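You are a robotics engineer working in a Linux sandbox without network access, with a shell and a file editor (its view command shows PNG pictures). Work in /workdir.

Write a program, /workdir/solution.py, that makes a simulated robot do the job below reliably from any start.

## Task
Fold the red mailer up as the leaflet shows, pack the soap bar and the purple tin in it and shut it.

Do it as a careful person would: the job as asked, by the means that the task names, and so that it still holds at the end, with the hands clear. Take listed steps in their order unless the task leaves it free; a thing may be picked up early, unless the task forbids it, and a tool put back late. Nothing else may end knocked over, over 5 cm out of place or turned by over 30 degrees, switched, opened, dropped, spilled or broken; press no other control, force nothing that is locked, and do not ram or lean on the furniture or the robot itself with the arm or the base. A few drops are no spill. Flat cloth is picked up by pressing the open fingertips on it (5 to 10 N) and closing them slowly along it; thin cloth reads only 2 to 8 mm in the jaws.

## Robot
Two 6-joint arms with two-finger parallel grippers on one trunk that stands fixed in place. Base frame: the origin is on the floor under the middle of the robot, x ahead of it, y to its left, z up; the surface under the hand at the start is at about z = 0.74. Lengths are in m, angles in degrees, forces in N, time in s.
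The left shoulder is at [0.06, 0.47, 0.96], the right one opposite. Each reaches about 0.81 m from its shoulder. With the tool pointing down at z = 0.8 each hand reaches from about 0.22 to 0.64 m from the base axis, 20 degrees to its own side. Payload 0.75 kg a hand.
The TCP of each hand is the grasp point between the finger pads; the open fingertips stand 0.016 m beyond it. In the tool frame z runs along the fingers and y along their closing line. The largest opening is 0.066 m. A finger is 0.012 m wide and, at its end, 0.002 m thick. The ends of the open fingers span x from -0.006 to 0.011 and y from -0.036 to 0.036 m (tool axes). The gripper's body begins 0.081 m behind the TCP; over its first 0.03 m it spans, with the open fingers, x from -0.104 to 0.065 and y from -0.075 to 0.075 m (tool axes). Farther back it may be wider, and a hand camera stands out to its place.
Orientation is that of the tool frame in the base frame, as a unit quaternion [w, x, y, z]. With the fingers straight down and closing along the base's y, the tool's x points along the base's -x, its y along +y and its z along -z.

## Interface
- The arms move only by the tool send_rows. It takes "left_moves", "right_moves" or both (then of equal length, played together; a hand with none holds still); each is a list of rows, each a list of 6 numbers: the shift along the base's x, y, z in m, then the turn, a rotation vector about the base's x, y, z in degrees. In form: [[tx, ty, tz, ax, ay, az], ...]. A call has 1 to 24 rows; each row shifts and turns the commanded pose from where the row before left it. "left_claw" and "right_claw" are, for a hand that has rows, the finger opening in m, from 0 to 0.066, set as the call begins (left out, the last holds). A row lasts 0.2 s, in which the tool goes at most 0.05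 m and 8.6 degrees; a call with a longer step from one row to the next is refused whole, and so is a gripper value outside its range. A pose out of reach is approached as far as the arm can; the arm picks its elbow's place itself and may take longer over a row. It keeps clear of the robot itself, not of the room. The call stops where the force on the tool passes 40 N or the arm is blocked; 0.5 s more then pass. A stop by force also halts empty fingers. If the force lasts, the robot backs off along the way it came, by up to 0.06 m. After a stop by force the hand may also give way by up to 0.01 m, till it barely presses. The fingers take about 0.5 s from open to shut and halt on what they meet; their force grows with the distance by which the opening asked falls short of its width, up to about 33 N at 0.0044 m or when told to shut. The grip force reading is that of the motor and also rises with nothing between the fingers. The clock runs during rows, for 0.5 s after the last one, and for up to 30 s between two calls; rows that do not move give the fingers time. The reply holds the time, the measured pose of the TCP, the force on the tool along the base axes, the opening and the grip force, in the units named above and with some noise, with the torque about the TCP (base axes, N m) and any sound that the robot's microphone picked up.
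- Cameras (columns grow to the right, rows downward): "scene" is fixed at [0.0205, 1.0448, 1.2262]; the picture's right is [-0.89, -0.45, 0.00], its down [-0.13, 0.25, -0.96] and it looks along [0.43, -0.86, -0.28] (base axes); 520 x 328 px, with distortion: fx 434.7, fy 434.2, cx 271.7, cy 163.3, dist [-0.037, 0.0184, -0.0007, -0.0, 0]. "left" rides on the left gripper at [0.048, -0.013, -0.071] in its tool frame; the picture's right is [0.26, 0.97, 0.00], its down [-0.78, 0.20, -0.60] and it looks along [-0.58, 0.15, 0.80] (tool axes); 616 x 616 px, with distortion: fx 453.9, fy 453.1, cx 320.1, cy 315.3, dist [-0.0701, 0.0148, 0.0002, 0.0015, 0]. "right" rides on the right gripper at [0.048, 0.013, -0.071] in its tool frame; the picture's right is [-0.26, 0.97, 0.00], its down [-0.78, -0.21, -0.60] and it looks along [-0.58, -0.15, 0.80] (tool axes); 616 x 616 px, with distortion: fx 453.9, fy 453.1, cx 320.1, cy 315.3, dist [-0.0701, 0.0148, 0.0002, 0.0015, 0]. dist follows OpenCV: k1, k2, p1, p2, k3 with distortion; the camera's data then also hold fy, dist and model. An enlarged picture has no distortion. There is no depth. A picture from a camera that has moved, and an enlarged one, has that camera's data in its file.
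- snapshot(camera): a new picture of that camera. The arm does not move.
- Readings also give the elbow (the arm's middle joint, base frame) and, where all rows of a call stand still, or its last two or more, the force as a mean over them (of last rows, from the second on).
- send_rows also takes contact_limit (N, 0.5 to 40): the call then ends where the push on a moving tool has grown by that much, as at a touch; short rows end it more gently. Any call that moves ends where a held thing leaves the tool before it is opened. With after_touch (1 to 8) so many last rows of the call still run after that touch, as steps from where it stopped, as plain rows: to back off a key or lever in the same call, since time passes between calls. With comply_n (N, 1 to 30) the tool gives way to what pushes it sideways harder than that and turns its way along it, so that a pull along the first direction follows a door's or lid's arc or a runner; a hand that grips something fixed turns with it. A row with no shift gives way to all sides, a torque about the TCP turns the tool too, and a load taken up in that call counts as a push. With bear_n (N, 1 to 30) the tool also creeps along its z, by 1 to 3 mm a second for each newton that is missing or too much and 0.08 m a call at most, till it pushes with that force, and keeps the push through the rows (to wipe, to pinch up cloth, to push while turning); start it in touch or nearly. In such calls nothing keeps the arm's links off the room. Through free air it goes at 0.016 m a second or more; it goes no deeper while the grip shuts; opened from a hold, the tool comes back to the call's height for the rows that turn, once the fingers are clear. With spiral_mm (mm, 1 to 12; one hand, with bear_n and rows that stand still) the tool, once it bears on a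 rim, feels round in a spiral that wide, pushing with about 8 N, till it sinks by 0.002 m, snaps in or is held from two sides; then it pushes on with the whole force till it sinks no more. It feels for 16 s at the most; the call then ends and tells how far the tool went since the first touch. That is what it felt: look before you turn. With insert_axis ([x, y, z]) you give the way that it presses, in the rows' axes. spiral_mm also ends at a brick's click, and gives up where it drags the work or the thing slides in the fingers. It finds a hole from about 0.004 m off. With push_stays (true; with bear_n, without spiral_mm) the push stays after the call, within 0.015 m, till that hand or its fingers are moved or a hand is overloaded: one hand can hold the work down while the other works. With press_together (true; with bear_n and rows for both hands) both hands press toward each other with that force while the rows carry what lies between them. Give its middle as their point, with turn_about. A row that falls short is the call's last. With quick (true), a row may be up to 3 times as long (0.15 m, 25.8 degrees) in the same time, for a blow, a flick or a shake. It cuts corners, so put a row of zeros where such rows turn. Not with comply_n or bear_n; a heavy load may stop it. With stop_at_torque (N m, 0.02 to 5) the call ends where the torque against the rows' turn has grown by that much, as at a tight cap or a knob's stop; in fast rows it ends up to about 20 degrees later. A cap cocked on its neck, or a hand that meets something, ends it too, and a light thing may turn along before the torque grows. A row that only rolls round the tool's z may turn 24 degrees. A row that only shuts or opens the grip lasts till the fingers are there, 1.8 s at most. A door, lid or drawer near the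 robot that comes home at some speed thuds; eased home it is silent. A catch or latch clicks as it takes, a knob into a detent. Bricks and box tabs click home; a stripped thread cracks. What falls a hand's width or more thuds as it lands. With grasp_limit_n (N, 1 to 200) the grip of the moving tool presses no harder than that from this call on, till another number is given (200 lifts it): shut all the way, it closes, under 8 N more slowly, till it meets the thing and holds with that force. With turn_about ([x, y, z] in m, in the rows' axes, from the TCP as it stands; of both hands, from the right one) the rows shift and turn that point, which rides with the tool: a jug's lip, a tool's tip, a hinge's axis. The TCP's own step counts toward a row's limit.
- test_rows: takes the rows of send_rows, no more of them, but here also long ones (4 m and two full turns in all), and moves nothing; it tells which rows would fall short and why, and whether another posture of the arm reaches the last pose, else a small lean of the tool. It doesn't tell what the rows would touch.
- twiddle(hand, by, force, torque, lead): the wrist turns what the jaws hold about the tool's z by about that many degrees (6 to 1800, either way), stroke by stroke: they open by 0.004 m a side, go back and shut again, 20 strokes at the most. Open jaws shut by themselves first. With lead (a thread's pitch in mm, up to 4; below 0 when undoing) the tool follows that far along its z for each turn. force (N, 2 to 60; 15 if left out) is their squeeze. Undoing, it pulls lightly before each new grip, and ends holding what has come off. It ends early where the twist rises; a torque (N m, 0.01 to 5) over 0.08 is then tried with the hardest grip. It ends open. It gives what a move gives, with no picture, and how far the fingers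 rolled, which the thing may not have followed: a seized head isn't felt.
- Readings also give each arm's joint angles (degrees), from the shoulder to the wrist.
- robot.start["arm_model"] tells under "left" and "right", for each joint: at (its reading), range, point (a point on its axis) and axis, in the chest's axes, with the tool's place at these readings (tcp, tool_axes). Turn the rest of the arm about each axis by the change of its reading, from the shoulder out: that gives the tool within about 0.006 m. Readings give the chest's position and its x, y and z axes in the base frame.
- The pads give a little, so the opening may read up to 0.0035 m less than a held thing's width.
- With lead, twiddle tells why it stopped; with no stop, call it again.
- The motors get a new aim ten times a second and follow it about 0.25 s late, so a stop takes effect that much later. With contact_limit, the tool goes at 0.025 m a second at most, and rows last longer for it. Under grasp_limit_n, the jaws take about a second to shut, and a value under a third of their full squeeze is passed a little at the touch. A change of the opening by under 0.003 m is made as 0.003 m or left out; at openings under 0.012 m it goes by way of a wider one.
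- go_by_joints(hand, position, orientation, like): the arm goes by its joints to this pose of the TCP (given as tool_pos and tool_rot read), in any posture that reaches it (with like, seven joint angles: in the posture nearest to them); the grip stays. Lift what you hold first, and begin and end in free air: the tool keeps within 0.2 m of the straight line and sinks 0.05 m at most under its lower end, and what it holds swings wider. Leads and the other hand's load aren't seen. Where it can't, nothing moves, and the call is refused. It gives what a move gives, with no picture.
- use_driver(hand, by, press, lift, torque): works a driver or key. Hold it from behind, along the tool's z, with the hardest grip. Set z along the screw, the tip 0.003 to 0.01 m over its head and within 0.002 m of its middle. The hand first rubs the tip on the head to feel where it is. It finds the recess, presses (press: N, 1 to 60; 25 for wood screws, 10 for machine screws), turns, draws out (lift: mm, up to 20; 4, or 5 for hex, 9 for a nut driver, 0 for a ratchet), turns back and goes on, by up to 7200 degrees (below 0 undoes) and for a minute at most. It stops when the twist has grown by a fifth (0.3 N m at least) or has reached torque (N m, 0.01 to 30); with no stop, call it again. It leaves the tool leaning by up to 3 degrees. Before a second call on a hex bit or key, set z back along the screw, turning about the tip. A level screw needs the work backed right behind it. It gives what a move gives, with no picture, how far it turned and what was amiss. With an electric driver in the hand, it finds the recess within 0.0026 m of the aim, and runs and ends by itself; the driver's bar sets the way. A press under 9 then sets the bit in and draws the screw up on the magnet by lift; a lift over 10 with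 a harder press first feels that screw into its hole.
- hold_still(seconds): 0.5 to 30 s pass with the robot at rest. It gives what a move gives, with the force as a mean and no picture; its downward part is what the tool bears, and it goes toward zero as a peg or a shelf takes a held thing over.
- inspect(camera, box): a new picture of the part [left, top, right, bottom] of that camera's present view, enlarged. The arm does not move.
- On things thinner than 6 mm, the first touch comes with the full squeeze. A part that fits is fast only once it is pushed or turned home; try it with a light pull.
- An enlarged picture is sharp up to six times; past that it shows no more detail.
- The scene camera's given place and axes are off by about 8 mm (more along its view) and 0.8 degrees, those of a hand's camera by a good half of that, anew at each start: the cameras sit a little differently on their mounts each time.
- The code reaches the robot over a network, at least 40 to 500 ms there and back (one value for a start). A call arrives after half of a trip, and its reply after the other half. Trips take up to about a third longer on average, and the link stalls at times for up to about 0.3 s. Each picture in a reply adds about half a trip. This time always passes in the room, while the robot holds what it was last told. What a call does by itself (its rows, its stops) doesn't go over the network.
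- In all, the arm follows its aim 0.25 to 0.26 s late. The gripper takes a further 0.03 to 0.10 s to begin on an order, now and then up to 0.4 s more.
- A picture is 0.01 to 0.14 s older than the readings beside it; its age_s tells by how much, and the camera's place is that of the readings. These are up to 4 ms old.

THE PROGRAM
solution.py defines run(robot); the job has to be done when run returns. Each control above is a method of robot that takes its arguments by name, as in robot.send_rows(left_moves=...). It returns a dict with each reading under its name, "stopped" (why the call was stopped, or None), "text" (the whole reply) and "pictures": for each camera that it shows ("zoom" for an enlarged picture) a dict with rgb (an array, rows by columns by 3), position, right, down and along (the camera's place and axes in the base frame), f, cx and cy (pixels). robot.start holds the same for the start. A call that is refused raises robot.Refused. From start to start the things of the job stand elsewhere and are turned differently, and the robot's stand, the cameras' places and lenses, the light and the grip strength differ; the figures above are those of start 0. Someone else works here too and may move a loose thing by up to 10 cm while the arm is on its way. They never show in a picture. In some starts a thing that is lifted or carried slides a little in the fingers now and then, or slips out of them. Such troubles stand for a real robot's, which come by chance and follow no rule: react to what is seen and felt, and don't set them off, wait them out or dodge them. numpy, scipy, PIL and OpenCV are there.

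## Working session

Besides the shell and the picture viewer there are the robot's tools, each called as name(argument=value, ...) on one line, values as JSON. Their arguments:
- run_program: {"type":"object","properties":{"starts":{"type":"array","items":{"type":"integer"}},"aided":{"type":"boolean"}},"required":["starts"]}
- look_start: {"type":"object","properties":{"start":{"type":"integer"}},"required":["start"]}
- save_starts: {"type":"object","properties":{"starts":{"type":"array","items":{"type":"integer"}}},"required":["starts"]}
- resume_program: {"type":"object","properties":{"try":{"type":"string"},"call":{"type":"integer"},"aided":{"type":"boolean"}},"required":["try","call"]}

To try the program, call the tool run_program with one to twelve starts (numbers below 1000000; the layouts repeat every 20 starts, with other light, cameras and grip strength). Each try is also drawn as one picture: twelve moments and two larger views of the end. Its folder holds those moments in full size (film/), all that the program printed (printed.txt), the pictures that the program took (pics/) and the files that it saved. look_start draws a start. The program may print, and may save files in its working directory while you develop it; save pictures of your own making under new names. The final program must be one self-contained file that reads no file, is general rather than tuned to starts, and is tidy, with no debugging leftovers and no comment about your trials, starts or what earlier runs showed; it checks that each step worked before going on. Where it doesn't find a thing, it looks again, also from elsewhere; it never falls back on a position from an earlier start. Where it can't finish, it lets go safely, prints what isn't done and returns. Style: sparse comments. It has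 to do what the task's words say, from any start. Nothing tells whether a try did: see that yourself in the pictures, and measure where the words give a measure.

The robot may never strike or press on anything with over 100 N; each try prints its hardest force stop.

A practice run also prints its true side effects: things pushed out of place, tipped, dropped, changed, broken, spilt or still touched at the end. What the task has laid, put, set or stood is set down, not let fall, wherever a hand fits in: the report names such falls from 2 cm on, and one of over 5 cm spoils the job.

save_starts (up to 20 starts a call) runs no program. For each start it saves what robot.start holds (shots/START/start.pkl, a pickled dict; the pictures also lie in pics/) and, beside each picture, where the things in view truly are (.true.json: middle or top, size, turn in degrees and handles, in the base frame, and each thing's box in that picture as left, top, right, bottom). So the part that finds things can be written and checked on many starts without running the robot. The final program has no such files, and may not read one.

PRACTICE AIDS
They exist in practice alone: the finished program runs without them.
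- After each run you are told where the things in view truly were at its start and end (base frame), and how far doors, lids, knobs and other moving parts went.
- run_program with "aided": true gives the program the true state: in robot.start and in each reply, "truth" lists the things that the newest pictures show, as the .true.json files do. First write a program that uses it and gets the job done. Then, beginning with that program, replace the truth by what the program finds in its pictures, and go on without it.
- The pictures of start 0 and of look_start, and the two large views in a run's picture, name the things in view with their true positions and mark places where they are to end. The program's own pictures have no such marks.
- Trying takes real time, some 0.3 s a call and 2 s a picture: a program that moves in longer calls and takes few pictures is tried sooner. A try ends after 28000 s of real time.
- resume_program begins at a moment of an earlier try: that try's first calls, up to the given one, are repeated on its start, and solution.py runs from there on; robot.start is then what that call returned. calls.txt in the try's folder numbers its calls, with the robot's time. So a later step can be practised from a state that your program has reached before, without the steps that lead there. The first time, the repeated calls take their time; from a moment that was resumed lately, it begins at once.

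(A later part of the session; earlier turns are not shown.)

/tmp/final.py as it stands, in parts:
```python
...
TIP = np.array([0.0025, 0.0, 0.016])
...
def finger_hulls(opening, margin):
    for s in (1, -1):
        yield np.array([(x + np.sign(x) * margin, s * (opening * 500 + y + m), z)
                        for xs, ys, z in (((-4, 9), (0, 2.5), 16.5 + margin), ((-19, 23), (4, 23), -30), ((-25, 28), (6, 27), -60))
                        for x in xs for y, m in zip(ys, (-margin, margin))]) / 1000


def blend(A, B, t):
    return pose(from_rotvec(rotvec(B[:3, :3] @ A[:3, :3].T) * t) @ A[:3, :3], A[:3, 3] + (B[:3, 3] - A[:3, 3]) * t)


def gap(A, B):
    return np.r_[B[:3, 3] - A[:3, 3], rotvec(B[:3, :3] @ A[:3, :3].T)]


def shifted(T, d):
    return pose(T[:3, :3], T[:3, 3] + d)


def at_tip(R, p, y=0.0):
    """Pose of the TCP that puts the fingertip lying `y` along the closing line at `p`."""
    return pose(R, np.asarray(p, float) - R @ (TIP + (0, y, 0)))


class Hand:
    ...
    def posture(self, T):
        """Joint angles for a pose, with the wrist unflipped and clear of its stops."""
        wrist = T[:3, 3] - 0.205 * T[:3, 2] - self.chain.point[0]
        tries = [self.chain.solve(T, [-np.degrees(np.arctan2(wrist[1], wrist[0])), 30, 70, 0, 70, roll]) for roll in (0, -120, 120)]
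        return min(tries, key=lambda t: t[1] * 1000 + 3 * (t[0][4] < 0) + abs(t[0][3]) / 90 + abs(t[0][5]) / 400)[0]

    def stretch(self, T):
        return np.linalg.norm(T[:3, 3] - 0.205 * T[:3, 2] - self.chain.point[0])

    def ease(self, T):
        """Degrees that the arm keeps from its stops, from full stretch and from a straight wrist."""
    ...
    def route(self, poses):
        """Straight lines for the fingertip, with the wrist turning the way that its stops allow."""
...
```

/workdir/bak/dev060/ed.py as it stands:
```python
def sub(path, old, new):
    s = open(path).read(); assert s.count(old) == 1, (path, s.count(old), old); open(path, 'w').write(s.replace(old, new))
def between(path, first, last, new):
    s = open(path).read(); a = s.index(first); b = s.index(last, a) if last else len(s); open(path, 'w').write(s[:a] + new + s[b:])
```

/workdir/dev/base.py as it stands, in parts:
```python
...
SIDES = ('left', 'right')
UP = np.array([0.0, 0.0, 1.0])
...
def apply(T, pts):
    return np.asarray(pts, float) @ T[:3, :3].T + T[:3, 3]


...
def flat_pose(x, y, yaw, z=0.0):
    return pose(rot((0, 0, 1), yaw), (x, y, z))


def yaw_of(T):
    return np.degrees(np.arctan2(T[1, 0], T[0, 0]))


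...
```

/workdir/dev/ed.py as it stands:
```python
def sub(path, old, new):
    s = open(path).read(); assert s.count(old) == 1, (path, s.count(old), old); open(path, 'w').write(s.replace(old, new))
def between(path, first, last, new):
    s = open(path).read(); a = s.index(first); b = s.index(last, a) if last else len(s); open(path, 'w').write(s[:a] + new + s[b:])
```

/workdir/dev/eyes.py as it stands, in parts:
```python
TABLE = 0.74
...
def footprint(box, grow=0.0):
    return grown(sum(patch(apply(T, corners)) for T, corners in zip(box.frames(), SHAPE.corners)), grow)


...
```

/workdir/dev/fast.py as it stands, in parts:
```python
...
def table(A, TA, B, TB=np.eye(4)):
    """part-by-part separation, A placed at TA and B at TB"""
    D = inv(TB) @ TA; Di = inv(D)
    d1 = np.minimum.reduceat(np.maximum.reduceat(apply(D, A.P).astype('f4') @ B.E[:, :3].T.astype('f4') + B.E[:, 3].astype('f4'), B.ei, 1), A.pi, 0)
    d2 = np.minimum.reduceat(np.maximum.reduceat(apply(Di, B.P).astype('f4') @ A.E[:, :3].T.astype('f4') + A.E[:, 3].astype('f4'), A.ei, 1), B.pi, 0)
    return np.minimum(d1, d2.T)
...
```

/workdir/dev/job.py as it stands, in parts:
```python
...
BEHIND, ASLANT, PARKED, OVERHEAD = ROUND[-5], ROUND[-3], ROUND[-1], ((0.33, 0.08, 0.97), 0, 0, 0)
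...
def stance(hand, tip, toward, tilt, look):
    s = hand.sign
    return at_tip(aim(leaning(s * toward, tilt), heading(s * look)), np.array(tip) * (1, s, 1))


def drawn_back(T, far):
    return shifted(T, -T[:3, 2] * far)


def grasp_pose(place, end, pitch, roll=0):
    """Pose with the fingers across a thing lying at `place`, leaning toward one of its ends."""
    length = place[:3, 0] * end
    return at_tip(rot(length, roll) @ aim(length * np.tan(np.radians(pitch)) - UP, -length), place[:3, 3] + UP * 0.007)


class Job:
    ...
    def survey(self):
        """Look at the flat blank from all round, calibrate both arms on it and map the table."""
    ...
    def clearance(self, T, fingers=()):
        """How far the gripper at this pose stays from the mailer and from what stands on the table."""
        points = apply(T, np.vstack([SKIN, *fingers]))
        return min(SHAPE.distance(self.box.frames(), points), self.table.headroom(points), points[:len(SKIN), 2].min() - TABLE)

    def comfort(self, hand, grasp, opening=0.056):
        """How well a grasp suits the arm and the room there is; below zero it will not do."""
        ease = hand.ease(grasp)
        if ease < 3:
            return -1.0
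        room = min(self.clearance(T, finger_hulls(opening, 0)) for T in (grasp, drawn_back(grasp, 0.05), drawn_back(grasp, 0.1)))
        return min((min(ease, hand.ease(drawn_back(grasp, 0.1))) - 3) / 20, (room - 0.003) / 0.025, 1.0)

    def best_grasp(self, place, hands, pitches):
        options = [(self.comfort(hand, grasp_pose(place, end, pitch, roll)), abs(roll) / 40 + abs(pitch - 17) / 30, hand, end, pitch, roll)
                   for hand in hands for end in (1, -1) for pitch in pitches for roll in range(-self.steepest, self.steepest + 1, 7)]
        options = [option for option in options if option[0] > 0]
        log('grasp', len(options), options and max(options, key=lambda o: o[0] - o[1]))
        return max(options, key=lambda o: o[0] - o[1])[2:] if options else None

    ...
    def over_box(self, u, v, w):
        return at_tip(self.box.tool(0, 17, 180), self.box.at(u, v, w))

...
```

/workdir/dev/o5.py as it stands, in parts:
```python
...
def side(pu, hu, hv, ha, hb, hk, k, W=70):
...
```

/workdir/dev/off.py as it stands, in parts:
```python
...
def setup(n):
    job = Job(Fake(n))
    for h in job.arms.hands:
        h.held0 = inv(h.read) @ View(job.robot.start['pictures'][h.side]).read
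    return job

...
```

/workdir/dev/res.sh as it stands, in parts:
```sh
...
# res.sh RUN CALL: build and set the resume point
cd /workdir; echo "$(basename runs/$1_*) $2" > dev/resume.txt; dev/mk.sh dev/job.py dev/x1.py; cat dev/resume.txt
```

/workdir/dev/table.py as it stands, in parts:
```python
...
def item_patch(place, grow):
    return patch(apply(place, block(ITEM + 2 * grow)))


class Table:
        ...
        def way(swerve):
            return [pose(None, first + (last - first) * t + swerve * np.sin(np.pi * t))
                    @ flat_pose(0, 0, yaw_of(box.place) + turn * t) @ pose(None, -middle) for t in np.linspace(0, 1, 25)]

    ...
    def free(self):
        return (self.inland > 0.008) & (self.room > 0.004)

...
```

run_program(starts=[101,114,117,104,108,115], aided=true)

```text
start 101: the program ran to its end; ended at 1343 s after 850 calls; force stops 0; side effects: none; picture: runs/065_start101/film.png
truly, at the start (base frame, m): red mailer middle [0.363, 0.002, 0.741], turned -97.0 degrees; red mailer inside top [0.367, 0.001, 0.743], turned -97.0 degrees; purple tin middle [0.62, -0.215, 0.749], turned 115.0 degrees; frosted glass tube middle [0.32, -0.59, 0.799], turned -90.0 degrees; bulb block middle [0.32, -0.66, 0.751], turned -90.0 degrees; brass heat plate middle [0.32, -0.81, 0.744], turned -90.0 degrees; red switch middle [0.485, -0.685, 0.773], turned to -12.0 degrees (shut -12.0, open 12.0); wooden lamp foot middle [0.485, -0.615, 0.767], turned -90.0 degrees; salt peak middle [0.32, -0.504, 0.768], turned -90.0 degrees; orange salt slab middle [0.33, -0.384, 0.753], turned -94.0 degrees
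truly, at the end (base frame, m): red mailer middle [0.362, 0.0, 0.741], turned -97.0 degrees; soap bar middle [0.368, 0.027, 0.752], turned -6.0 degrees; red mailer inside top [0.366, 0.0, 0.743], turned -97.0 degrees; purple tin middle [0.591, -0.208, 0.749], turned 99.0 degrees; red mailer right lid wing middle [0.4, -0.102, 0.85], turned to 3.4 degrees (shut 90.0, open 0.0); red mailer left lid wing middle [0.425, 0.09, 0.85], turned to 0.1 degrees (shut 90.0, open 0.0); red mailer right wall top middle [0.351, -0.084, 0.797], turned to 81.7 degrees (shut 90.0, open 0.0); red mailer left wall top middle [0.372, 0.085, 0.797], turned to 80.2 degrees (shut 90.0, open 0.0); red mailer left front ear middle [0.342, 0.088, 0.768], turned to 89.8 degrees (shut 90.0, open 0.0); red mailer tuck flap middle [0.411, -0.006, 0.925], turned to 0.0 degrees (shut 90.0, open 0.0); red mailer right outer wall middle [0.351, -0.088, 0.769], turned to 89.5 degrees (shut 90.0, open 0.0); red mailer left outer wall middle [0.373, 0.088, 0.769], turned to 89.6 degrees (shut 90.0, open 0.0); red mailer right inner wall middle [0.352, -0.081, 0.77], turned to 97.4 degrees (shut 90.0, open 0.0); red mailer left inner wall middle [0.372, 0.081, 0.771], turned to 99.0 degrees (shut 90.0, open 0.0); red mailer right back ear middle [0.381, -0.088, 0.767], turned to 89.5 degrees (shut 90.0, open 0.0); red mailer left back ear middle [0.402, 0.081, 0.767], turned to 89.6 degrees (shut 90.0, open 0.0)
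truly, parts that move: red switch turns from -12 (shut) to 12 (open) degrees: -12 at the start, -12 to -12 on the way, -12 at the end; red mailer right inner wall turns from 90 (shut) to 0 (open) degrees: 0 at the start, 0 to 99.9 on the way, 97.4 at the end; red mailer left inner wall turns from 90 (shut) to 0 (open) degrees: 0 at the start, 0 to 109.7 on the way, 99 at the end; red mailer right wall top turns from 90 (shut) to 0 (open) degrees: 0 at the start, 0 to 98.4 on the way, 81.7 at the end; red mailer left front ear turns from 90 (shut) to 0 (open) degrees: -0 at the start, -20.8 to 161.6 on the way, 89.8 at the end; red mailer right outer wall turns from 90 (shut) to 0 (open) degrees: -0 at the start, -0 to 90.6 on the way, 89.5 at the end; red mailer left outer wall turns from 90 (shut) to 0 (open) degrees: -0 at the start, -0.1 to 91.4 on the way, 89.6 at the end; red mailer right front ear turns from 90 (shut) to 0 (open) degrees: -0 at the start, -20.8 to 158.1 on the way, 89.5 at the end

start 114: the program ran to its end; ended at 1629 s after 904 calls; force stops 0; side effects: none; picture: runs/065_start114/film.png
truly, at the start (base frame, m): red mailer middle [0.342, 0.035, 0.741], turned -70.0 degrees; soap bar middle [0.499, 0.251, 0.749], turned -148.0 degrees; red mailer inside top [0.346, 0.036, 0.743], turned -70.0 degrees; purple tin middle [0.513, -0.149, 0.749], turned 166.0 degrees; red mailer right front ear middle [0.305, -0.095, 0.741], turned to -0.0 degrees (shut 90.0, open 0.0); red mailer right wall top middle [0.394, -0.103, 0.741], turned to 0.0 degrees (shut 90.0, open 0.0); red mailer right outer wall middle [0.383, -0.074, 0.741], turned to -0.0 degrees (shut 90.0, open 0.0); red mailer right inner wall middle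 [0.404, -0.131, 0.741], turned to 0.0 degrees (shut 90.0, open 0.0); red mailer right back ear middle [0.455, -0.039, 0.741], turned to 0.0 degrees (shut 90.0, open 0.0); red mailer front wall middle [0.266, 0.006, 0.741], turned to 0.0 degrees (shut 90.0, open 0.0); red mailer back wall middle [0.419, 0.063, 0.741], turned to -0.0 degrees (shut 90.0, open 0.0); red mailer left back ear middle [0.38, 0.164, 0.741], turned to 0.0 degrees (shut 90.0, open 0.0); red mailer left lid wing middle [0.46, 0.182, 0.741], turned to -0.0 degrees (shut 90.0, open 0.0); red mailer left inner wall middle [0.28, 0.201, 0.741], turned to 0.0 degrees (shut 90.0, open 0.0); red mailer left wall top middle [0.291, 0.172, 0.741], turned to 0.0 degrees (shut 90.0, open 0.0); red mailer right lid wing middle [0.528, 0.0, 0.741], turned to 0.0 degrees (shut 90.0, open 0.0)
truly, at the end (base frame, m): red mailer middle [0.369, -0.002, 0.741], turned -100.0 degrees; red mailer right wall top middle [0.354, -0.085, 0.797], turned to 83.9 degrees (shut 90.0, open 0.0); orange salt slab middle [0.33, -0.384, 0.753], turned -94.0 degrees; red mailer left wall top middle [0.384, 0.082, 0.797], turned to 81.2 degrees (shut 90.0, open 0.0); red mailer right outer wall middle [0.353, -0.089, 0.769], turned to 89.5 degrees (shut 90.0, open 0.0); red mailer right inner wall middle [0.355, -0.082, 0.77], turned to 95.3 degrees (shut 90.0, open 0.0); red mailer right lid wing middle [0.356, -0.077, 0.774], turned to 91.3 degrees (shut 90.0, open 0.0); pink salt slab middle [0.42, -0.386, 0.753], turned -94.0 degrees; red mailer left outer wall middle [0.384, 0.086, 0.769], turned to 89.6 degrees (shut 90.0, open 0.0); red mailer left inner wall middle [0.383, 0.079, 0.771], turned to 98.0 degrees (shut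 90.0, open 0.0); red mailer left lid wing middle [0.383, 0.073, 0.774], turned to 92.2 degrees (shut 90.0, open 0.0); red mailer lid middle [0.369, -0.002, 0.794], turned to 91.4 degrees (shut 90.0, open 0.0); red salt slab middle [0.515, -0.386, 0.753], turned -86.0 degrees; red mailer back wall middle [0.422, -0.011, 0.769], turned to 91.1 degrees (shut 90.0, open 0.0); red mailer front wall middle [0.315, 0.008, 0.769], turned to 89.4 degrees (shut 90.0, open 0.0); red mailer tuck flap middle [0.318, 0.007, 0.768], turned to 88.1 degrees (shut 90.0, open 0.0)
truly, parts that move: red mailer right front ear turns from 90 (shut) to 0 (open) degrees: -0 at the start, -12.9 to 157.8 on the way, 89.5 at the end; red mailer right wall top turns from 90 (shut) to 0 (open) degrees: 0 at the start, -0.1 to 98.3 on the way, 83.9 at the end; red mailer right outer wall turns from 90 (shut) to 0 (open) degrees: -0 at the start, -0 to 90.6 on the way, 89.5 at the end; red mailer right inner wall turns from 90 (shut) to 0 (open) degrees: 0 at the start, 0 to 99.2 on the way, 95.3 at the end; red mailer right back ear turns from 90 (shut) to 0 (open) degrees: 0 at the start, -25.7 to 154.1 on the way, 89.5 at the end; red mailer front wall turns from 90 (shut) to 0 (open) degrees: 0 at the start, 0 to 140.9 on the way, 89.4 at the end; red mailer back wall turns from 90 (shut) to 0 (open) degrees: -0 at the start, -0 to 147.2 on the way, 91.1 at the end; red mailer left back ear turns from 90 (shut) to 0 (open) degrees: 0 at the start, -25.7 to 151.8 on the way, 89.5 at the end

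start 117: the program ran to its end; ended at 1518 s after 802 calls; force stops 0; side effects: none; picture: runs/065_start117/film.png
truly, at the start (base frame, m): red mailer middle [0.328, -0.151, 0.741], turned -86.0 degrees; soap bar middle [0.391, 0.175, 0.749], turned 20.0 degrees; red mailer inside top [0.332, -0.151, 0.743], turned -86.0 degrees; purple tin middle [0.538, -0.287, 0.749], turned -130.0 degrees; red mailer right back ear middle [0.416, -0.254, 0.741], turned to 0.0 degrees (shut 90.0, open 0.0); red mailer right lid wing middle [0.497, -0.236, 0.741], turned to 0.0 degrees (shut 90.0, open 0.0); red mailer right inner wall middle [0.341, -0.328, 0.741], turned to 0.0 degrees (shut 90.0, open 0.0); red mailer right wall top middle [0.339, -0.297, 0.741], turned to 0.0 degrees (shut 90.0, open 0.0); red mailer right outer wall middle [0.336, -0.267, 0.741], turned to -0.0 degrees (shut 90.0, open 0.0); red salt slab middle [0.465, -0.536, 0.753], turned -86.0 degrees; red mailer back wall middle [0.41, -0.145, 0.741], turned to -0.0 degrees (shut 90.0, open 0.0); red mailer lid middle [0.489, -0.14, 0.741], turned to -0.0 degrees (shut 90.0, open 0.0); pink salt slab middle [0.37, -0.536, 0.753], turned -94.0 degrees; red mailer right front ear middle [0.256, -0.265, 0.741], turned to -0.0 degrees (shut 90.0, open 0.0); white salt slab middle [0.555, -0.538, 0.753], turned -86.0 degrees; red mailer left wall top middle [0.318, -0.004, 0.741], turned to 0.0 degrees (shut 90.0, open 0.0)
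truly, at the end (base frame, m): red mailer middle [0.363, -0.014, 0.741], turned -101.0 degrees; red mailer right wall top middle [0.347, -0.097, 0.797], turned to 82.0 degrees (shut 90.0, open 0.0); red mailer right outer wall middle [0.346, -0.101, 0.769], turned to 89.5 degrees (shut 90.0, open 0.0); red mailer right inner wall middle [0.348, -0.094, 0.77], turned to 97.2 degrees (shut 90.0, open 0.0); red mailer right lid wing middle [0.349, -0.088, 0.774], turned to 92.7 degrees (shut 90.0, open 0.0); red mailer left wall top middle [0.378, 0.07, 0.797], turned to 79.7 degrees (shut 90.0, open 0.0); red mailer left outer wall middle [0.379, 0.073, 0.769], turned to 89.6 degrees (shut 90.0, open 0.0); red mailer left inner wall middle [0.378, 0.066, 0.771], turned to 99.4 degrees (shut 90.0, open 0.0); red mailer left lid wing middle [0.377, 0.062, 0.774], turned to 91.4 degrees (shut 90.0, open 0.0); red mailer lid middle [0.363, -0.014, 0.794], turned to 91.5 degrees (shut 90.0, open 0.0); red mailer back wall middle [0.415, -0.023, 0.769], turned to 91.1 degrees (shut 90.0, open 0.0); red mailer tuck flap middle [0.312, -0.004, 0.768], turned to 88.0 degrees (shut 90.0, open 0.0); red mailer front wall middle [0.309, -0.004, 0.769], turned to 89.4 degrees (shut 90.0, open 0.0); pink salt slab middle [0.37, -0.536, 0.753], turned -94.0 degrees; orange salt slab middle [0.28, -0.534, 0.753], turned -94.0 degrees; red salt slab middle [0.465, -0.536, 0.753], turned -86.0 degrees
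truly, parts that move: red mailer right back ear turns from 90 (shut) to 0 (open) degrees: 0 at the start, -24.7 to 153.5 on the way, 89.5 at the end; red mailer right lid wing turns from 90 (shut) to 0 (open) degrees: 0 at the start, -22.8 to 155.4 on the way, 92.7 at the end; red mailer right inner wall turns from 90 (shut) to 0 (open) degrees: 0 at the start, 0 to 106.4 on the way, 97.2 at the end; red mailer right wall top turns from 90 (shut) to 0 (open) degrees: 0 at the start, -0.1 to 98.3 on the way, 82 at the end; red mailer right outer wall turns from 90 (shut) to 0 (open) degrees: -0 at the start, -0 to 90.6 on the way, 89.5 at the end; red mailer back wall turns from 90 (shut) to 0 (open) degrees: -0 at the start, -0 to 146.7 on the way, 91.1 at the end; red mailer lid turns from 90 (shut) to 0 (open) degrees: -0 at the start, -5.4 to 91.5 on the way, 91.5 at the end; red mailer right front ear turns from 90 (shut) to 0 (open) degrees: -0 at the start, -14.7 to 157 on the way, 89.5 at the end

start 104: the program ran to its end; ended at 1660 s after 821 calls; force stops 0; side effects: none; picture: runs/065_start104/film.png
truly, at the start (base frame, m): red mailer middle [0.371, -0.06, 0.741], turned -70.0 degrees; soap bar middle [0.618, 0.249, 0.749], turned 118.0 degrees; red mailer inside top [0.375, -0.058, 0.743], turned -70.0 degrees; purple tin middle [0.638, -0.231, 0.749], turned 177.0 degrees; frosted glass tube middle [0.32, -0.64, 0.799], turned -90.0 degrees; bulb block middle [0.32, -0.71, 0.751], turned -90.0 degrees; red switch middle [0.485, -0.735, 0.773], turned to -12.0 degrees (shut -12.0, open 12.0); brass heat plate middle [0.32, -0.86, 0.744], turned -90.0 degrees; salt peak middle [0.32, -0.554, 0.768], turned -90.0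 degrees; wooden lamp foot middle [0.485, -0.665, 0.767], turned -90.0 degrees; orange salt slab middle [0.33, -0.434, 0.753], turned -94.0 degrees; pink salt slab middle [0.42, -0.436, 0.753], turned -94.0 degrees; red salt slab middle [0.515, -0.436, 0.753], turned -86.0 degrees
truly, at the end (base frame, m): red mailer middle [0.369, 0.004, 0.741], turned -103.0 degrees; red mailer left wall top middle [0.388, 0.087, 0.797], turned to 81.7 degrees (shut 90.0, open 0.0); red mailer right wall top middle [0.35, -0.079, 0.797], turned to 81.9 degrees (shut 90.0, open 0.0); red mailer left outer wall middle [0.389, 0.09, 0.769], turned to 89.5 degrees (shut 90.0, open 0.0); red mailer right outer wall middle [0.349, -0.083, 0.769], turned to 89.5 degrees (shut 90.0, open 0.0); red mailer left inner wall middle [0.387, 0.083, 0.77], turned to 97.5 degrees (shut 90.0, open 0.0); red mailer left lid wing middle [0.387, 0.078, 0.774], turned to 91.2 degrees (shut 90.0, open 0.0); red mailer right inner wall middle [0.351, -0.076, 0.77], turned to 97.3 degrees (shut 90.0, open 0.0); red mailer right lid wing middle [0.352, -0.07, 0.774], turned to 93.5 degrees (shut 90.0, open 0.0); orange salt slab middle [0.33, -0.434, 0.753], turned -94.0 degrees; pink salt slab middle [0.42, -0.436, 0.753], turned -94.0 degrees; red mailer lid middle [0.369, 0.004, 0.794], turned to 91.5 degrees (shut 90.0, open 0.0); red mailer front wall middle [0.316, 0.016, 0.769], turned to 89.4 degrees (shut 90.0, open 0.0); red mailer tuck flap middle [0.319, 0.015, 0.768], turned to 88.0 degrees (shut 90.0, open 0.0); red mailer back wall middle [0.421, -0.008, 0.769], turned to 91.1 degrees (shut 90.0, open 0.0); red salt slab middle [0.515, -0.436, 0.753], turned -86.0 degrees
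truly, parts that move: red switch turns from -12 (shut) to 12 (open) degrees: -12 at the start, -12 to -12 on the way, -12 at the end; red mailer right front ear turns from 90 (shut) to 0 (open) degrees: -0 at the start, -23.6 to 159.7 on the way, 89.5 at the end; red mailer right inner wall turns from 90 (shut) to 0 (open) degrees: 0 at the start, 0 to 108.7 on the way, 97.3 at the end; red mailer right wall top turns from 90 (shut) to 0 (open) degrees: 0 at the start, -0.1 to 98.2 on the way, 81.9 at the end; red mailer right outer wall turns from 90 (shut) to 0 (open) degrees: -0 at the start, -0.5 to 90.8 on the way, 89.5 at the end; red mailer left inner wall turns from 90 (shut) to 0 (open) degrees: 0 at the start, 0 to 110.2 on the way, 97.5 at the end; red mailer front wall turns from 90 (shut) to 0 (open) degrees: 0 at the start, 0 to 144.7 on the way, 89.4 at the end; red mailer left wall top turns from 90 (shut) to 0 (open) degrees: 0 at the start, -0.1 to 97.5 on the way, 81.7 at the end

start 108: the program ran to its end; ended at 1751 s after 868 calls; force stops 0; side effects: none; picture: runs/065_start108/film.png
truly, at the start (base frame, m): red mailer middle [0.391, 0.03, 0.741], turned -13.0 degrees; soap bar middle [0.584, 0.214, 0.749], turned -113.0 degrees; red mailer inside top [0.391, 0.034, 0.743], turned -13.0 degrees; purple tin middle [0.572, -0.252, 0.749], turned 140.0 degrees; red mailer lid middle [0.426, 0.187, 0.741], turned to -0.0 degrees (shut 90.0, open 0.0); red mailer left lid wing middle [0.332, 0.21, 0.741], turned to 0.0 degrees (shut 90.0, open 0.0); red mailer back wall middle [0.409, 0.11, 0.741], turned to -0.0 degrees (shut 90.0, open 0.0); red mailer left back ear middle [0.302, 0.132, 0.741], turned to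 0.0 degrees (shut 90.0, open 0.0); red mailer tuck flap middle [0.443, 0.262, 0.741], turned to -0.0 degrees (shut 90.0, open 0.0); red mailer right lid wing middle [0.521, 0.167, 0.741], turned to 0.0 degrees (shut 90.0, open 0.0); red mailer front wall middle [0.373, -0.049, 0.741], turned to 0.0 degrees (shut 90.0, open 0.0); red mailer left outer wall middle [0.277, 0.055, 0.741], turned to -0.0 degrees (shut 90.0, open 0.0); red mailer left front ear middle [0.267, -0.024, 0.741], turned to -0.0 degrees (shut 90.0, open 0.0); red mailer right back ear middle [0.514, 0.084, 0.741], turned to 0.0 degrees (shut 90.0, open 0.0); red mailer left wall top middle [0.247, 0.062, 0.741], turned to -0.0 degrees (shut 90.0, open 0.0); red mailer left inner wall middle [0.218, 0.069, 0.741], turned to -0.0 degrees (shut 90.0, open 0.0)
truly, at the end (base frame, m): red mailer middle [0.356, -0.014, 0.741], turned -103.0 degrees; red mailer right wall top middle [0.337, -0.097, 0.797], turned to 82.1 degrees (shut 90.0, open 0.0); red mailer right outer wall middle [0.336, -0.1, 0.769], turned to 89.5 degrees (shut 90.0, open 0.0); red mailer left wall top middle [0.376, 0.069, 0.797], turned to 80.9 degrees (shut 90.0, open 0.0); red mailer right inner wall middle [0.337, -0.093, 0.77], turned to 97.1 degrees (shut 90.0, open 0.0); red mailer right lid wing middle [0.339, -0.089, 0.774], turned to 90.4 degrees (shut 90.0, open 0.0); red mailer left outer wall middle [0.377, 0.072, 0.769], turned to 89.6 degrees (shut 90.0, open 0.0); red mailer left inner wall middle [0.375, 0.065, 0.771], turned to 98.3 degrees (shut 90.0, open 0.0); red mailer left lid wing middle [0.374, 0.061, 0.774], turned to 90.2 degrees (shut 90.0, open 0.0); orange salt slab middle [0.33, -0.434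, 0.753], turned -94.0 degrees; pink salt slab middle [0.42, -0.436, 0.753], turned -94.0 degrees; red mailer lid middle [0.357, -0.014, 0.794], turned to 91.3 degrees (shut 90.0, open 0.0); red mailer back wall middle [0.408, -0.026, 0.769], turned to 91.2 degrees (shut 90.0, open 0.0); red mailer front wall middle [0.303, -0.001, 0.769], turned to 89.2 degrees (shut 90.0, open 0.0); red mailer tuck flap middle [0.306, -0.002, 0.768], turned to 88.3 degrees (shut 90.0, open 0.0); red salt slab middle [0.515, -0.436, 0.753], turned -86.0 degrees
truly, parts that move: red mailer lid turns from 90 (shut) to 0 (open) degrees: -0 at the start, -5.2 to 91.3 on the way, 91.3 at the end; red mailer left lid wing turns from 90 (shut) to 0 (open) degrees: 0 at the start, -0.6 to 152.4 on the way, 90.2 at the end; red mailer back wall turns from 90 (shut) to 0 (open) degrees: -0 at the start, -0 to 149.5 on the way, 91.2 at the end; red mailer left back ear turns from 90 (shut) to 0 (open) degrees: 0 at the start, -33.3 to 152.3 on the way, 89.5 at the end; red mailer tuck flap turns from 90 (shut) to 0 (open) degrees: -0 at the start, -0 to 132.1 on the way, 88.3 at the end; red mailer right lid wing turns from 90 (shut) to 0 (open) degrees: 0 at the start, -23 to 155 on the way, 90.4 at the end; red mailer front wall turns from 90 (shut) to 0 (open) degrees: 0 at the start, 0 to 142.1 on the way, 89.2 at the end; red mailer left outer wall turns from 90 (shut) to 0 (open) degrees: -0 at the start, -0.1 to 91.1 on the way, 89.6 at the end

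start 115: the program ran to its end; ended at 1387 s after 883 calls; force stops 0; side effects: none; picture: runs/065_start115/film.png
truly, at the start (base frame, m): red mailer middle [0.398, 0.083, 0.741], turned -166.0 degrees; soap bar middle [0.543, 0.237, 0.749], turned -7.0 degrees; red mailer inside top [0.399, 0.079, 0.743], turned -166.0 degrees; purple tin middle [0.567, -0.255, 0.749], turned 10.0 degrees; frosted glass tube middle [0.32, -0.64, 0.799], turned -90.0 degrees; red mailer front wall middle [0.379, 0.162, 0.741], turned to 0.0 degrees (shut 90.0, open 0.0); bulb block middle [0.32, -0.71, 0.751], turned -90.0 degrees; red mailer left front ear middle [0.485, 0.187, 0.741], turned to -0.0 degrees (shut 90.0, open 0.0); red mailer right front ear middle [0.274, 0.136, 0.741], turned to -0.0 degrees (shut 90.0, open 0.0); red switch middle [0.485, -0.735, 0.773], turned to -12.0 degrees (shut -12.0, open 12.0); salt peak middle [0.32, -0.554, 0.768], turned -90.0 degrees; red mailer left outer wall middle [0.511, 0.11, 0.741], turned to -0.0 degrees (shut 90.0, open 0.0); wooden lamp foot middle [0.485, -0.665, 0.767], turned -90.0 degrees; red mailer right outer wall middle [0.286, 0.056, 0.741], turned to -0.0 degrees (shut 90.0, open 0.0); red mailer left wall top middle [0.541, 0.118, 0.741], turned to 0.0 degrees (shut 90.0, open 0.0); red mailer back wall middle [0.418, 0.004, 0.741], turned to -0.0 degrees (shut 90.0, open 0.0)
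truly, at the end (base frame, m): red mailer middle [0.365, -0.005, 0.741], turned -102.0 degrees; red mailer right wall top middle [0.347, -0.088, 0.797], turned to 81.7 degrees (shut 90.0, open 0.0); red mailer left wall top middle [0.383, 0.078, 0.797], turned to 79.8 degrees (shut 90.0, open 0.0); red mailer right outer wall middle [0.346, -0.092, 0.769], turned to 89.5 degrees (shut 90.0, open 0.0); red mailer right inner wall middle [0.348, -0.085, 0.77], turned to 97.5 degrees (shut 90.0, open 0.0); red mailer right lid wing middle [0.349, -0.079, 0.774], turned to 93.3 degrees (shut 90.0, open 0.0); red mailer left outer wall middle [0.384, 0.081, 0.769], turned to 89.6 degrees (shut 90.0, open 0.0); red mailer left inner wall middle [0.382, 0.074, 0.771], turned to 99.4 degrees (shut 90.0, open 0.0); red mailer left lid wing middle [0.382, 0.07, 0.774], turned to 91.0 degrees (shut 90.0, open 0.0); orange salt slab middle [0.33, -0.434, 0.753], turned -94.0 degrees; pink salt slab middle [0.42, -0.436, 0.753], turned -94.0 degrees; red mailer lid middle [0.365, -0.005, 0.794], turned to 91.4 degrees (shut 90.0, open 0.0); red mailer front wall middle [0.312, 0.006, 0.769], turned to 89.4 degrees (shut 90.0, open 0.0); red mailer back wall middle [0.417, -0.017, 0.769], turned to 91.1 degrees (shut 90.0, open 0.0); red mailer tuck flap middle [0.315, 0.006, 0.768], turned to 88.1 degrees (shut 90.0, open 0.0); red salt slab middle [0.515, -0.436, 0.753], turned -86.0 degrees
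truly, parts that move: red mailer front wall turns from 90 (shut) to 0 (open) degrees: 0 at the start, 0 to 140.8 on the way, 89.4 at the end; red mailer left front ear turns from 90 (shut) to 0 (open) degrees: -0 at the start, -12.7 to 163.9 on the way, 89.5 at the end; red mailer right front ear turns from 90 (shut) to 0 (open) degrees: -0 at the start, -12.7 to 155.8 on the way, 89.5 at the end; red switch turns from -12 (shut) to 12 (open) degrees: -12 at the start, -12 to -12 on the way, -12 at the end; red mailer left outer wall turns from 90 (shut) to 0 (open) degrees: -0 at the start, -0.1 to 91.9 on the way, 89.6 at the end; red mailer right outer wall turns from 90 (shut) to 0 (open) degrees: -0 at the start, -0 to 90.6 on the way, 89.5 at the end; red mailer left wall top turns from 90 (shut) to 0 (open) degrees: 0 at the start, 0 to 92.9 on the way, 79.8 at the end; red mailer back wall turns from 90 (shut) to 0 (open) degrees: -0 at the start, -0 to 147.1 on the way, 91.1 at the end
```

```bash
cd /workdir; cat runs/065_start101/printed.txt | tail -3 | cut -c1-200; awk '/STEP pack the purple/ {p=1} p' runs/065_start101/log.txt | grep -v "^[0-9]*: go\|glance" | sed 's/<[^>]*>//' | cut -c1-150 | head -70
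```

```text
573: STEP pack the purple tin 
573: grasp 1 (np.float64(0.2900569762972044), 0.35, .Hand object at 0x7fe1589520d0>, -1, 17, 14)
579: item purple tin was (0.622 -0.211 0.740) 115 seen (0.626 -0.210 0.740) 114 true (0.624 -0.213 0.740) 115
582: item purple tin was (0.626 -0.210 0.740) 114 seen (0.626 -0.210 0.740) 115 true (0.624 -0.213 0.740) 115
585: astride | r (287 -171 9) e(1 2 2) F(-9 -4 5) w58.3 box (-1 -1) 0.1   
587: held | r (281 -172 23) e(2 -1 -2) F(6 4 -3) w43.6 box (-1 -1) 0.1   
589: carried | r (-12 -32 79) e(-1 -3 -1) F(-2 -5 0) w43.6 box (-12 2) -6.8 lid=1 rW=2  
600: low | r (287 -173 14) e(0 -0 1) F(7 4 -3) w43.5 box (-10 5) -4.9   
601: down | r (286 -174 8) e(-2 -1 1) F(-8 -5 11) w43.5 box (-10 5) -4.9   
603: off | r (252 -158 104) e(0 3 4) F(6 4 -2) w50.4 box (-10 5) -4.9   
603: TROUBLE the mailer has moved
609: LOOK 0.74 (0.357 0.008) -13.1 err (-2 -1) 0.2 
617: clamp | l (-27 84 45) e(-0 -1 1) F(1 -2 10) w8.5 box (-2 0) -0.6 lI=99  
620: LOOK 0.76 (0.366 0.001) -8.6 err (-0 -1) -0.2 
620: STEP pack the purple tin 1
625: inside soap bar ('(5.3 25.1)', np.float64(-179.62295518280538))
625: grasp 1 (np.float64(0.23487272634818623), 0.35, .Hand object at 0x7fe1589520d0>, -1, 17, 14)
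631: item purple tin was (0.626 -0.210 0.740) 115 seen (0.627 -0.210 0.740) 113 true (0.626 -0.213 0.740) 112
636: item purple tin was (0.627 -0.210 0.740) 113 seen (0.628 -0.210 0.740) 111 true (0.626 -0.213 0.740) 112
639: astride | r (291 -167 9) e(0 1 2) F(-8 -3 5) w58.2 box (-1 -1) -0.3 lI=98  
641: held | r (283 -165 23) e(-0 1 -3) F(7 4 -3) w43.7 box (-1 -1) -0.3   
643: carried | r (-13 -28 77) e(-1 0 -3) F(-3 -5 -0) w43.6 box (-26 103) -2.0 rW=4  
653: low | r (289 -168 11) e(-1 -0 -2) F(-3 -2 0) w43.5 box (-26 103) -2.2   
654: down | r (290 -168 8) e(-0 -0 1) F(-6 -4 8) w43.5 box (-26 103) -2.2   
656: off | r (256 -152 101) e(1 2 1) F(6 3 -2) w50.5 box (-26 103) -2.0   
656: TROUBLE the mailer has moved
662: LOOK 0.75 (0.357 0.106) -10.6 err (-1 -0) -0.2 rW=-1/4
670: clamp | l (-27 85 45) e(0 -0 1) F(-1 1 9) w8.5 box (-1 1) 0.2 lI=100  
674: LOOK 0.68 (0.368 -0.001) -7.2 err (-0 -2) -0.2 rW=-1/4
674: STEP pack the purple tin 2
679: inside soap bar ('(4.4 25.3)', np.float64(1.5080879757582166))
679: grasp 1 (np.float64(0.14195732342703096), 0.35, .Hand object at 0x7fe1589520d0>, -1, 17, 14)
684: item purple tin was (0.628 -0.210 0.740) 112 seen (0.633 -0.209 0.740) 108 true (0.631 -0.212 0.740) 109
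687: item purple tin was (0.633 -0.209 0.740) 108 seen (0.633 -0.208 0.740) 108 true (0.631 -0.212 0.740) 109
688: astride | r (289 -172 9) e(-0 1 2) F(-9 -4 4) w58.2 box (-1 -1) -0.7 lI=99  
690: held | r (282 -170 25) e(-0 -0 -0) F(8 5 -2) w43.5 box (-1 -1) -0.7   
692: carried | r (-12 -29 79) e(-1 0 -1) F(-3 -6 -1) w43.5 box (-29 90) -6.7 tilt 4   
700: low | r (290 -171 12) e(0 -0 -1) F(-7 -4 0) w43.5 box (-28 91) -6.4   
701: down | r (290 -171 9) e(1 -0 2) F(-8 -4 9) w43.5 box (-28 91) -6.4   
703: off | r (252 -154 102) e(-4 0 2) F(6 4 -1) w50.4 box (-28 91) -6.4   
703: TROUBLE the mailer has moved
709: LOOK 0.73 (0.352 0.093) -13.9 err (-1 -1) -0.2 rW=-1/3
714: clamp | l (-26 84 44) e(1 -1 -0) F(-1 -1 11) w8.5 box (-0 -1) -0.4 lI=100  
718: LOOK 0.71 (0.366 0.003) -6.8 err (-1 -1) -0.2 rW=-1/3
718: STEP pack the purple tin 3
723: inside soap bar ('(2.0 25.1)', np.float64(1.0875935959113585))
723: grasp 0 []
723: grasp 1 (np.float64(0.20699064516912954), 0.75, .Hand object at 0x7fe1589520d0>, -1, 5, 14)
730: item purple tin was (0.633 -0.208 0.740) 108 seen (0.637 -0.211 0.740) 105 true (0.635 -0.213 0.740) 106
733: item purple tin was (0.637 -0.211 0.740) 105 seen (0.637 -0.210 0.740) 105 true (0.635 -0.213 0.740) 106
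736: astride | r (295 -180 8) e(1 -0 1) F(7 4 9) w57.3 box (-0 -1) -0.1 lI=99  
738: held | r (288 -180 26) e(-1 0 -1) F(7 3 -3) w43.7 box (-0 -1) -0.1   
738: aside purple tin (0.637 -0.210 0.740) 105.00000000000001
748: low | r (292 -177 14) e(-1 0 1) F(-9 -2 0) w43.7 box (-1 -0) 0.2   
749: down | r (292 -177 7) e(-2 0 -0) F(-2 -0 8) w43.7 box (-1 -0) 0.2   
751: off | r (271 -175 108) e(3 3 4) F(8 3 -0) w49.7 box (-1 -0) 0.2   
751: TROUBLE the right hand cannot reach [ 0.6 -0.2  0.8]
757: LOOK 0.77 (0.367 0.002) -6.9 err (-2 -0) 0.1 rW=-1/3
757: STEP pack the purple tin 4
759: inside soap bar ('(0.7 25.8)', np.float64(1.2307566951693243))
759: grasp 0 []
759: grasp 1 (np.float64(0.12844939196784821), 0.75, .Hand object at 0x7fe1589520d0>, -1, 5, 14)
766: item purple tin was (0.637 -0.210 0.740) 105 seen (0.639 -0.208 0.740) 103 true (0.638 -0.211 0.740) 103
771: item purple tin was (0.639 -0.208 0.740) 103 seen (0.639 -0.207 0.740) 104 true (0.638 -0.211 0.740) 103
775: astride | r (294 -176 8) e(-1 -0 1) F(-6 -3 3) w57.6 box (-2 -1) 0.1   
777: held | r (289 -178 25) e(-1 -2 -2) F(8 3 -3) w43.7 box (-2 -1) 0.1   
777: aside purple tin (0.639 -0.208 0.740) 103.275
787: low | r (293 -177 14) e(-2 -2 1) F(-7 -3 0) w43.6 box (-1 -0) 0.1   
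788: down | r (292 -177 7) e(-3 -2 -0) F(-2 -1 10) w43.6 box (-1 -0) 0.1   
790: off | r (272 -174 110) e(2 2 6) F(6 2 -0) w49.6 box (-1 -0) 0.1   
```

```bash
cd /workdir && for s in 114 117 104 108 115; do echo "== $s"; grep -h "TROUBLE\|STEP.* [0-9]$\|click" runs/065_start$s/log.txt | sed 's/(.*\[/[/' | cut -c1-60 | tr '\n' ';'; echo; done
```

```text
== 114
142: STEP raise the front wall 1;468: ease 8 l ['heard: click, click'] ;476: STEP lock the left wall 1;545: STEP lock the left wall 2;622: pinch r ['heard: click, click'] ;632: STEP lock the right wall 1;674: STEP lock the right wall 2;
== 117
436: ease 8 l ['heard: click, click'] ;444: STEP lock the left wall 1;473: STEP lock the left wall 2;546: ease 8 r ['heard: click, click'] ;554: STEP lock the right wall 1;592: STEP lock the right wall 2;
== 104
129: STEP raise the right wing 1;414: ease 8 l ['heard: click, click'] ;422: STEP lock the left wall 1;452: STEP lock the left wall 2;534: ease 8 r ['heard: click, click'] ;542: STEP lock the right wall 1;586: STEP lock the right wall 2;
== 108
478: ease 8 l ['heard: click, click'] ;486: STEP lock the left wall 1;517: STEP lock the left wall 2;593: ease 8 r ['heard: click, click'] ;601: STEP lock the right wall 1;642: STEP lock the right wall 2;
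== 115
473: ease 8 l ['heard: click, click'] ;481: STEP lock the left wall 1;513: STEP lock the left wall 2;599: pinch r ['heard: click, click'] ;608: STEP lock the right wall 1;649: STEP lock the right wall 2;
```

```bash
cd /workdir && python3 - <<'EOF'
import sys; sys.path.insert(0,'dev')
from ed import *
J='dev/job.py'
sub(J,"""    def comfort(self, hand""","""    def way_round(self, hand, goal):
        \"\"\"Poses that take the hand to `goal`, by a detour where the straight way would brush something.\"\"\"
        def room(poses):
            path = [hand.goal] + hand.route(poses)
            steps = [blend(A, B, t) for A, B in zip(path, path[1:]) for t in np.linspace(0, 1, int(np.linalg.norm(gap(A, B)[:3]) / 0.02) + 2)[1:]]
            if max(hand.stretch(T) for T in steps) > max(0.6, hand.stretch(hand.goal), hand.stretch(goal)):
                return -1.0
            return min(self.clearance(T, finger_hulls(0.05, 0)) for T in steps)
        enough = min(0.02, *(self.clearance(T, finger_hulls(0.05, 0)) - 0.002 for T in (hand.goal, goal)))
        if room([goal]) >= enough:
            return [goal]
        straight, ends = [hand.goal] + hand.route([goal]), (apply(hand.goal, TIP), apply(goal, TIP))
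        bends = [(at_tip(straight[round(turn * (len(straight) - 1))][:3, :3], ends[0] + (ends[1] - ends[0]) * t + (0, hand.sign * out, 0)), out)
                 for turn in (0, 0.33, 0.67, 1) for t in (0.15, 0.4, 0.6, 0.85) for out in (0, 0.04, 0.08, 0.12)]
        ways = [([goal], 0)] + [([bend, goal], out) for bend, out in bends if hand.ease(bend) > 3]
        return max(ways, key=lambda way: min(room(way[0]), enough) - way[1] / 50)[0]

    def comfort(self, hand""")
EOF
cat > /tmp/w1.py <<'EOF'
import sys; N=int(sys.argv[1]); sys.argv=['x']
exec(open('/workdir/dev/off.py').read().split("if __name__")[0])
import time
job=setup(N); survey(job,'/workdir/runs/061_start%d'%N,1,False)
box=job.box; box.place=job.table.work
for s in SIDES: box.angle.update({s+' outer':90,s+' top':81,s+' inner':98,s+' front ear':90,s+' back ear':90})
box.angle.update({'front':87,'back':87})
def setg(h,T): h.goal=T; h.q_goal=h.posture(T)-h.offset
def room(h,poses):
    path=[h.goal]+h.route(poses)
    return 1000*min(job.clearance(blend(A,B,t),finger_hulls(.05,0)) for A,B in zip(path,path[1:]) for t in np.linspace(0,1,6))
rng=np.random.default_rng(N); free=job.table.free(); cases=[flat_pose(.626,-.21,115,TABLE)]
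while len(cases)<45:
    P=flat_pose(rng.uniform(.42,.68),rng.choice([-1,1])*rng.uniform(.08,.36),rng.uniform(0,180),TABLE)
    if free[item_patch(P,0)].all() and not (footprint(box,.01)&item_patch(P,0)).any(): cases.append(P)
none=0; fine=0
for P in cases:
    c=job.best_grasp(P,job.arms.hands,(17,))
    if c is None: none+=1; continue
    h,end,pitch,roll=c; G=grasp_pose(P,end,pitch,roll); above=drawn_back(G,.1); s=h.sign
    setg(h,stance(h,*PARKED)); t=time.time(); w=job.way_round(h,above); a=(room(h,[above]),room(h,w),len(w))
    setg(h,shifted(drawn_back(G,.02),UP*.018)); first=job.over_box(-5,s*265,44); w=job.way_round(h,first); b=(room(h,[first]),room(h,w),len(w))
    if min(a[0],b[0])>15: fine+=1; continue
    print(P[:2,3].round(3),round(yaw_of(P)),h.side[0],end,roll,'approach %.0f->%.0f %d'%a,'carry %.0f->%.0f %d'%b,'%.1fs'%(time.time()-t))
print('none',none,'fine',fine)
EOF
(python3 /tmp/w1.py 101 > /tmp/w101.txt 2>&1 &  python3 /tmp/w1.py 109 > /tmp/w109.txt 2>&1; wait); cat /tmp/w101.txt /tmp/w109.txt
```

```text
[ 0.626 -0.21 ] 115 r -1 14 approach 36->36 1 carry -1->19 2 6.8s
[ 0.515 -0.143] 145 r 1 -14 approach 53->53 1 carry 2->27 2 5.9s
[ 0.516 -0.15 ] 151 r 1 -14 approach 50->50 1 carry -0->26 2 5.9s
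[0.524 0.209] 17 l 1 0 approach 28->28 1 carry 7->13 2 4.4s
[ 0.596 -0.087] 11 r 1 7 approach 33->33 1 carry -1->23 2 7.5s
[ 0.519 -0.126] 33 r 1 14 approach 38->38 1 carry -0->14 2 6.8s
[0.52  0.123] 109 l -1 -14 approach 35->35 1 carry 4->14 2 5.4s
[0.525 0.105] 76 l -1 0 approach 26->26 1 carry -1->2 2 5.2s
[ 0.606 -0.203] 61 r 1 0 approach 48->48 1 carry 8->19 2 6.8s
[ 0.5   -0.102] 69 r 1 7 approach 30->30 1 carry -1->15 2 6.7s
[ 0.495 -0.243] 53 r -1 0 approach 53->53 1 carry -1->13 2 5.8s
[ 0.611 -0.177] 18 r 1 0 approach 66->66 1 carry 15->23 2 6.9s
[ 0.641 -0.21 ] 41 r 1 0 approach 36->36 1 carry 8->24 2 6.8s
[0.515 0.123] 67 l -1 0 approach 34->34 1 carry -1->18 2 5.1s
[ 0.588 -0.24 ] 51 r 1 0 approach 68->68 1 carry 14->23 2 6.6s
[0.484 0.155] 172 l 1 14 approach 39->39 1 carry 4->20 2 4.1s
[ 0.659 -0.234] 64 r 1 -14 approach 37->37 1 carry 5->5 1 0.6s
none 11 fine 17
[0.438 0.158] 162 l -1 0 approach 29->29 1 carry 9->9 1 0.3s
[0.599 0.17 ] 34 l 1 0 approach 16->18 2 carry 1->9 2 9.5s
[ 0.565 -0.168] 159 r -1 7 approach 17->17 1 carry -1->8 2 7.3s
[ 0.543 -0.28 ] 116 r -1 0 approach 38->38 1 carry 10->19 2 6.1s
[ 0.609 -0.205] 176 r -1 0 approach 45->45 1 carry 12->37 2 7.3s
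[ 0.609 -0.245] 25 r 1 14 approach 62->62 1 carry 15->17 2 6.9s
[0.524 0.136] 113 l -1 -7 approach 43->43 1 carry 10->17 2 5.2s
[ 0.515 -0.152] 162 r 1 -14 approach 46->46 1 carry -1->22 2 5.8s
[0.613 0.142] 29 l 1 -7 approach 12->15 2 carry 2->16 2 9.0s
[ 0.449 -0.304] 17 r -1 0 approach 77->77 1 carry 14->25 2 5.4s
[ 0.476 -0.177] 27 r 1 14 approach 40->40 1 carry 10->17 2 6.7s
[0.461 0.185] 5 l -1 0 approach 39->39 1 carry 1->17 2 4.1s
[0.519 0.122] 133 l -1 -14 approach 37->37 1 carry 7->14 2 5.3s
[ 0.476 -0.234] 95 r 1 0 approach 83->83 1 carry 14->21 2 5.9s
[ 0.583 -0.097] 26 r 1 0 approach 31->31 1 carry -1->26 2 6.8s
[ 0.537 -0.192] 120 r 1 -14 approach 68->68 1 carry 11->21 2 5.7s
[ 0.488 -0.156] 56 r 1 14 approach 42->42 1 carry 1->20 2 6.3s
[ 0.605 -0.251] 124 r -1 14 approach 44->44 1 carry 14->22 2 6.2s
[0.606 0.138] 138 l -1 0 approach 50->50 1 carry 14->17 2 5.4s
[0.545 0.158] 169 l -1 0 approach 25->25 1 carry 2->12 2 4.4s
[ 0.515 -0.194] 113 r 1 0 approach 64->64 1 carry 3->26 2 5.6s
[0.589 0.133] 179 l -1 -7 approach 40->40 1 carry 5->17 2 4.5s
[ 0.605 -0.188] 179 r -1 0 approach 42->42 1 carry 5->30 2 7.0s
none 6 fine 16
```

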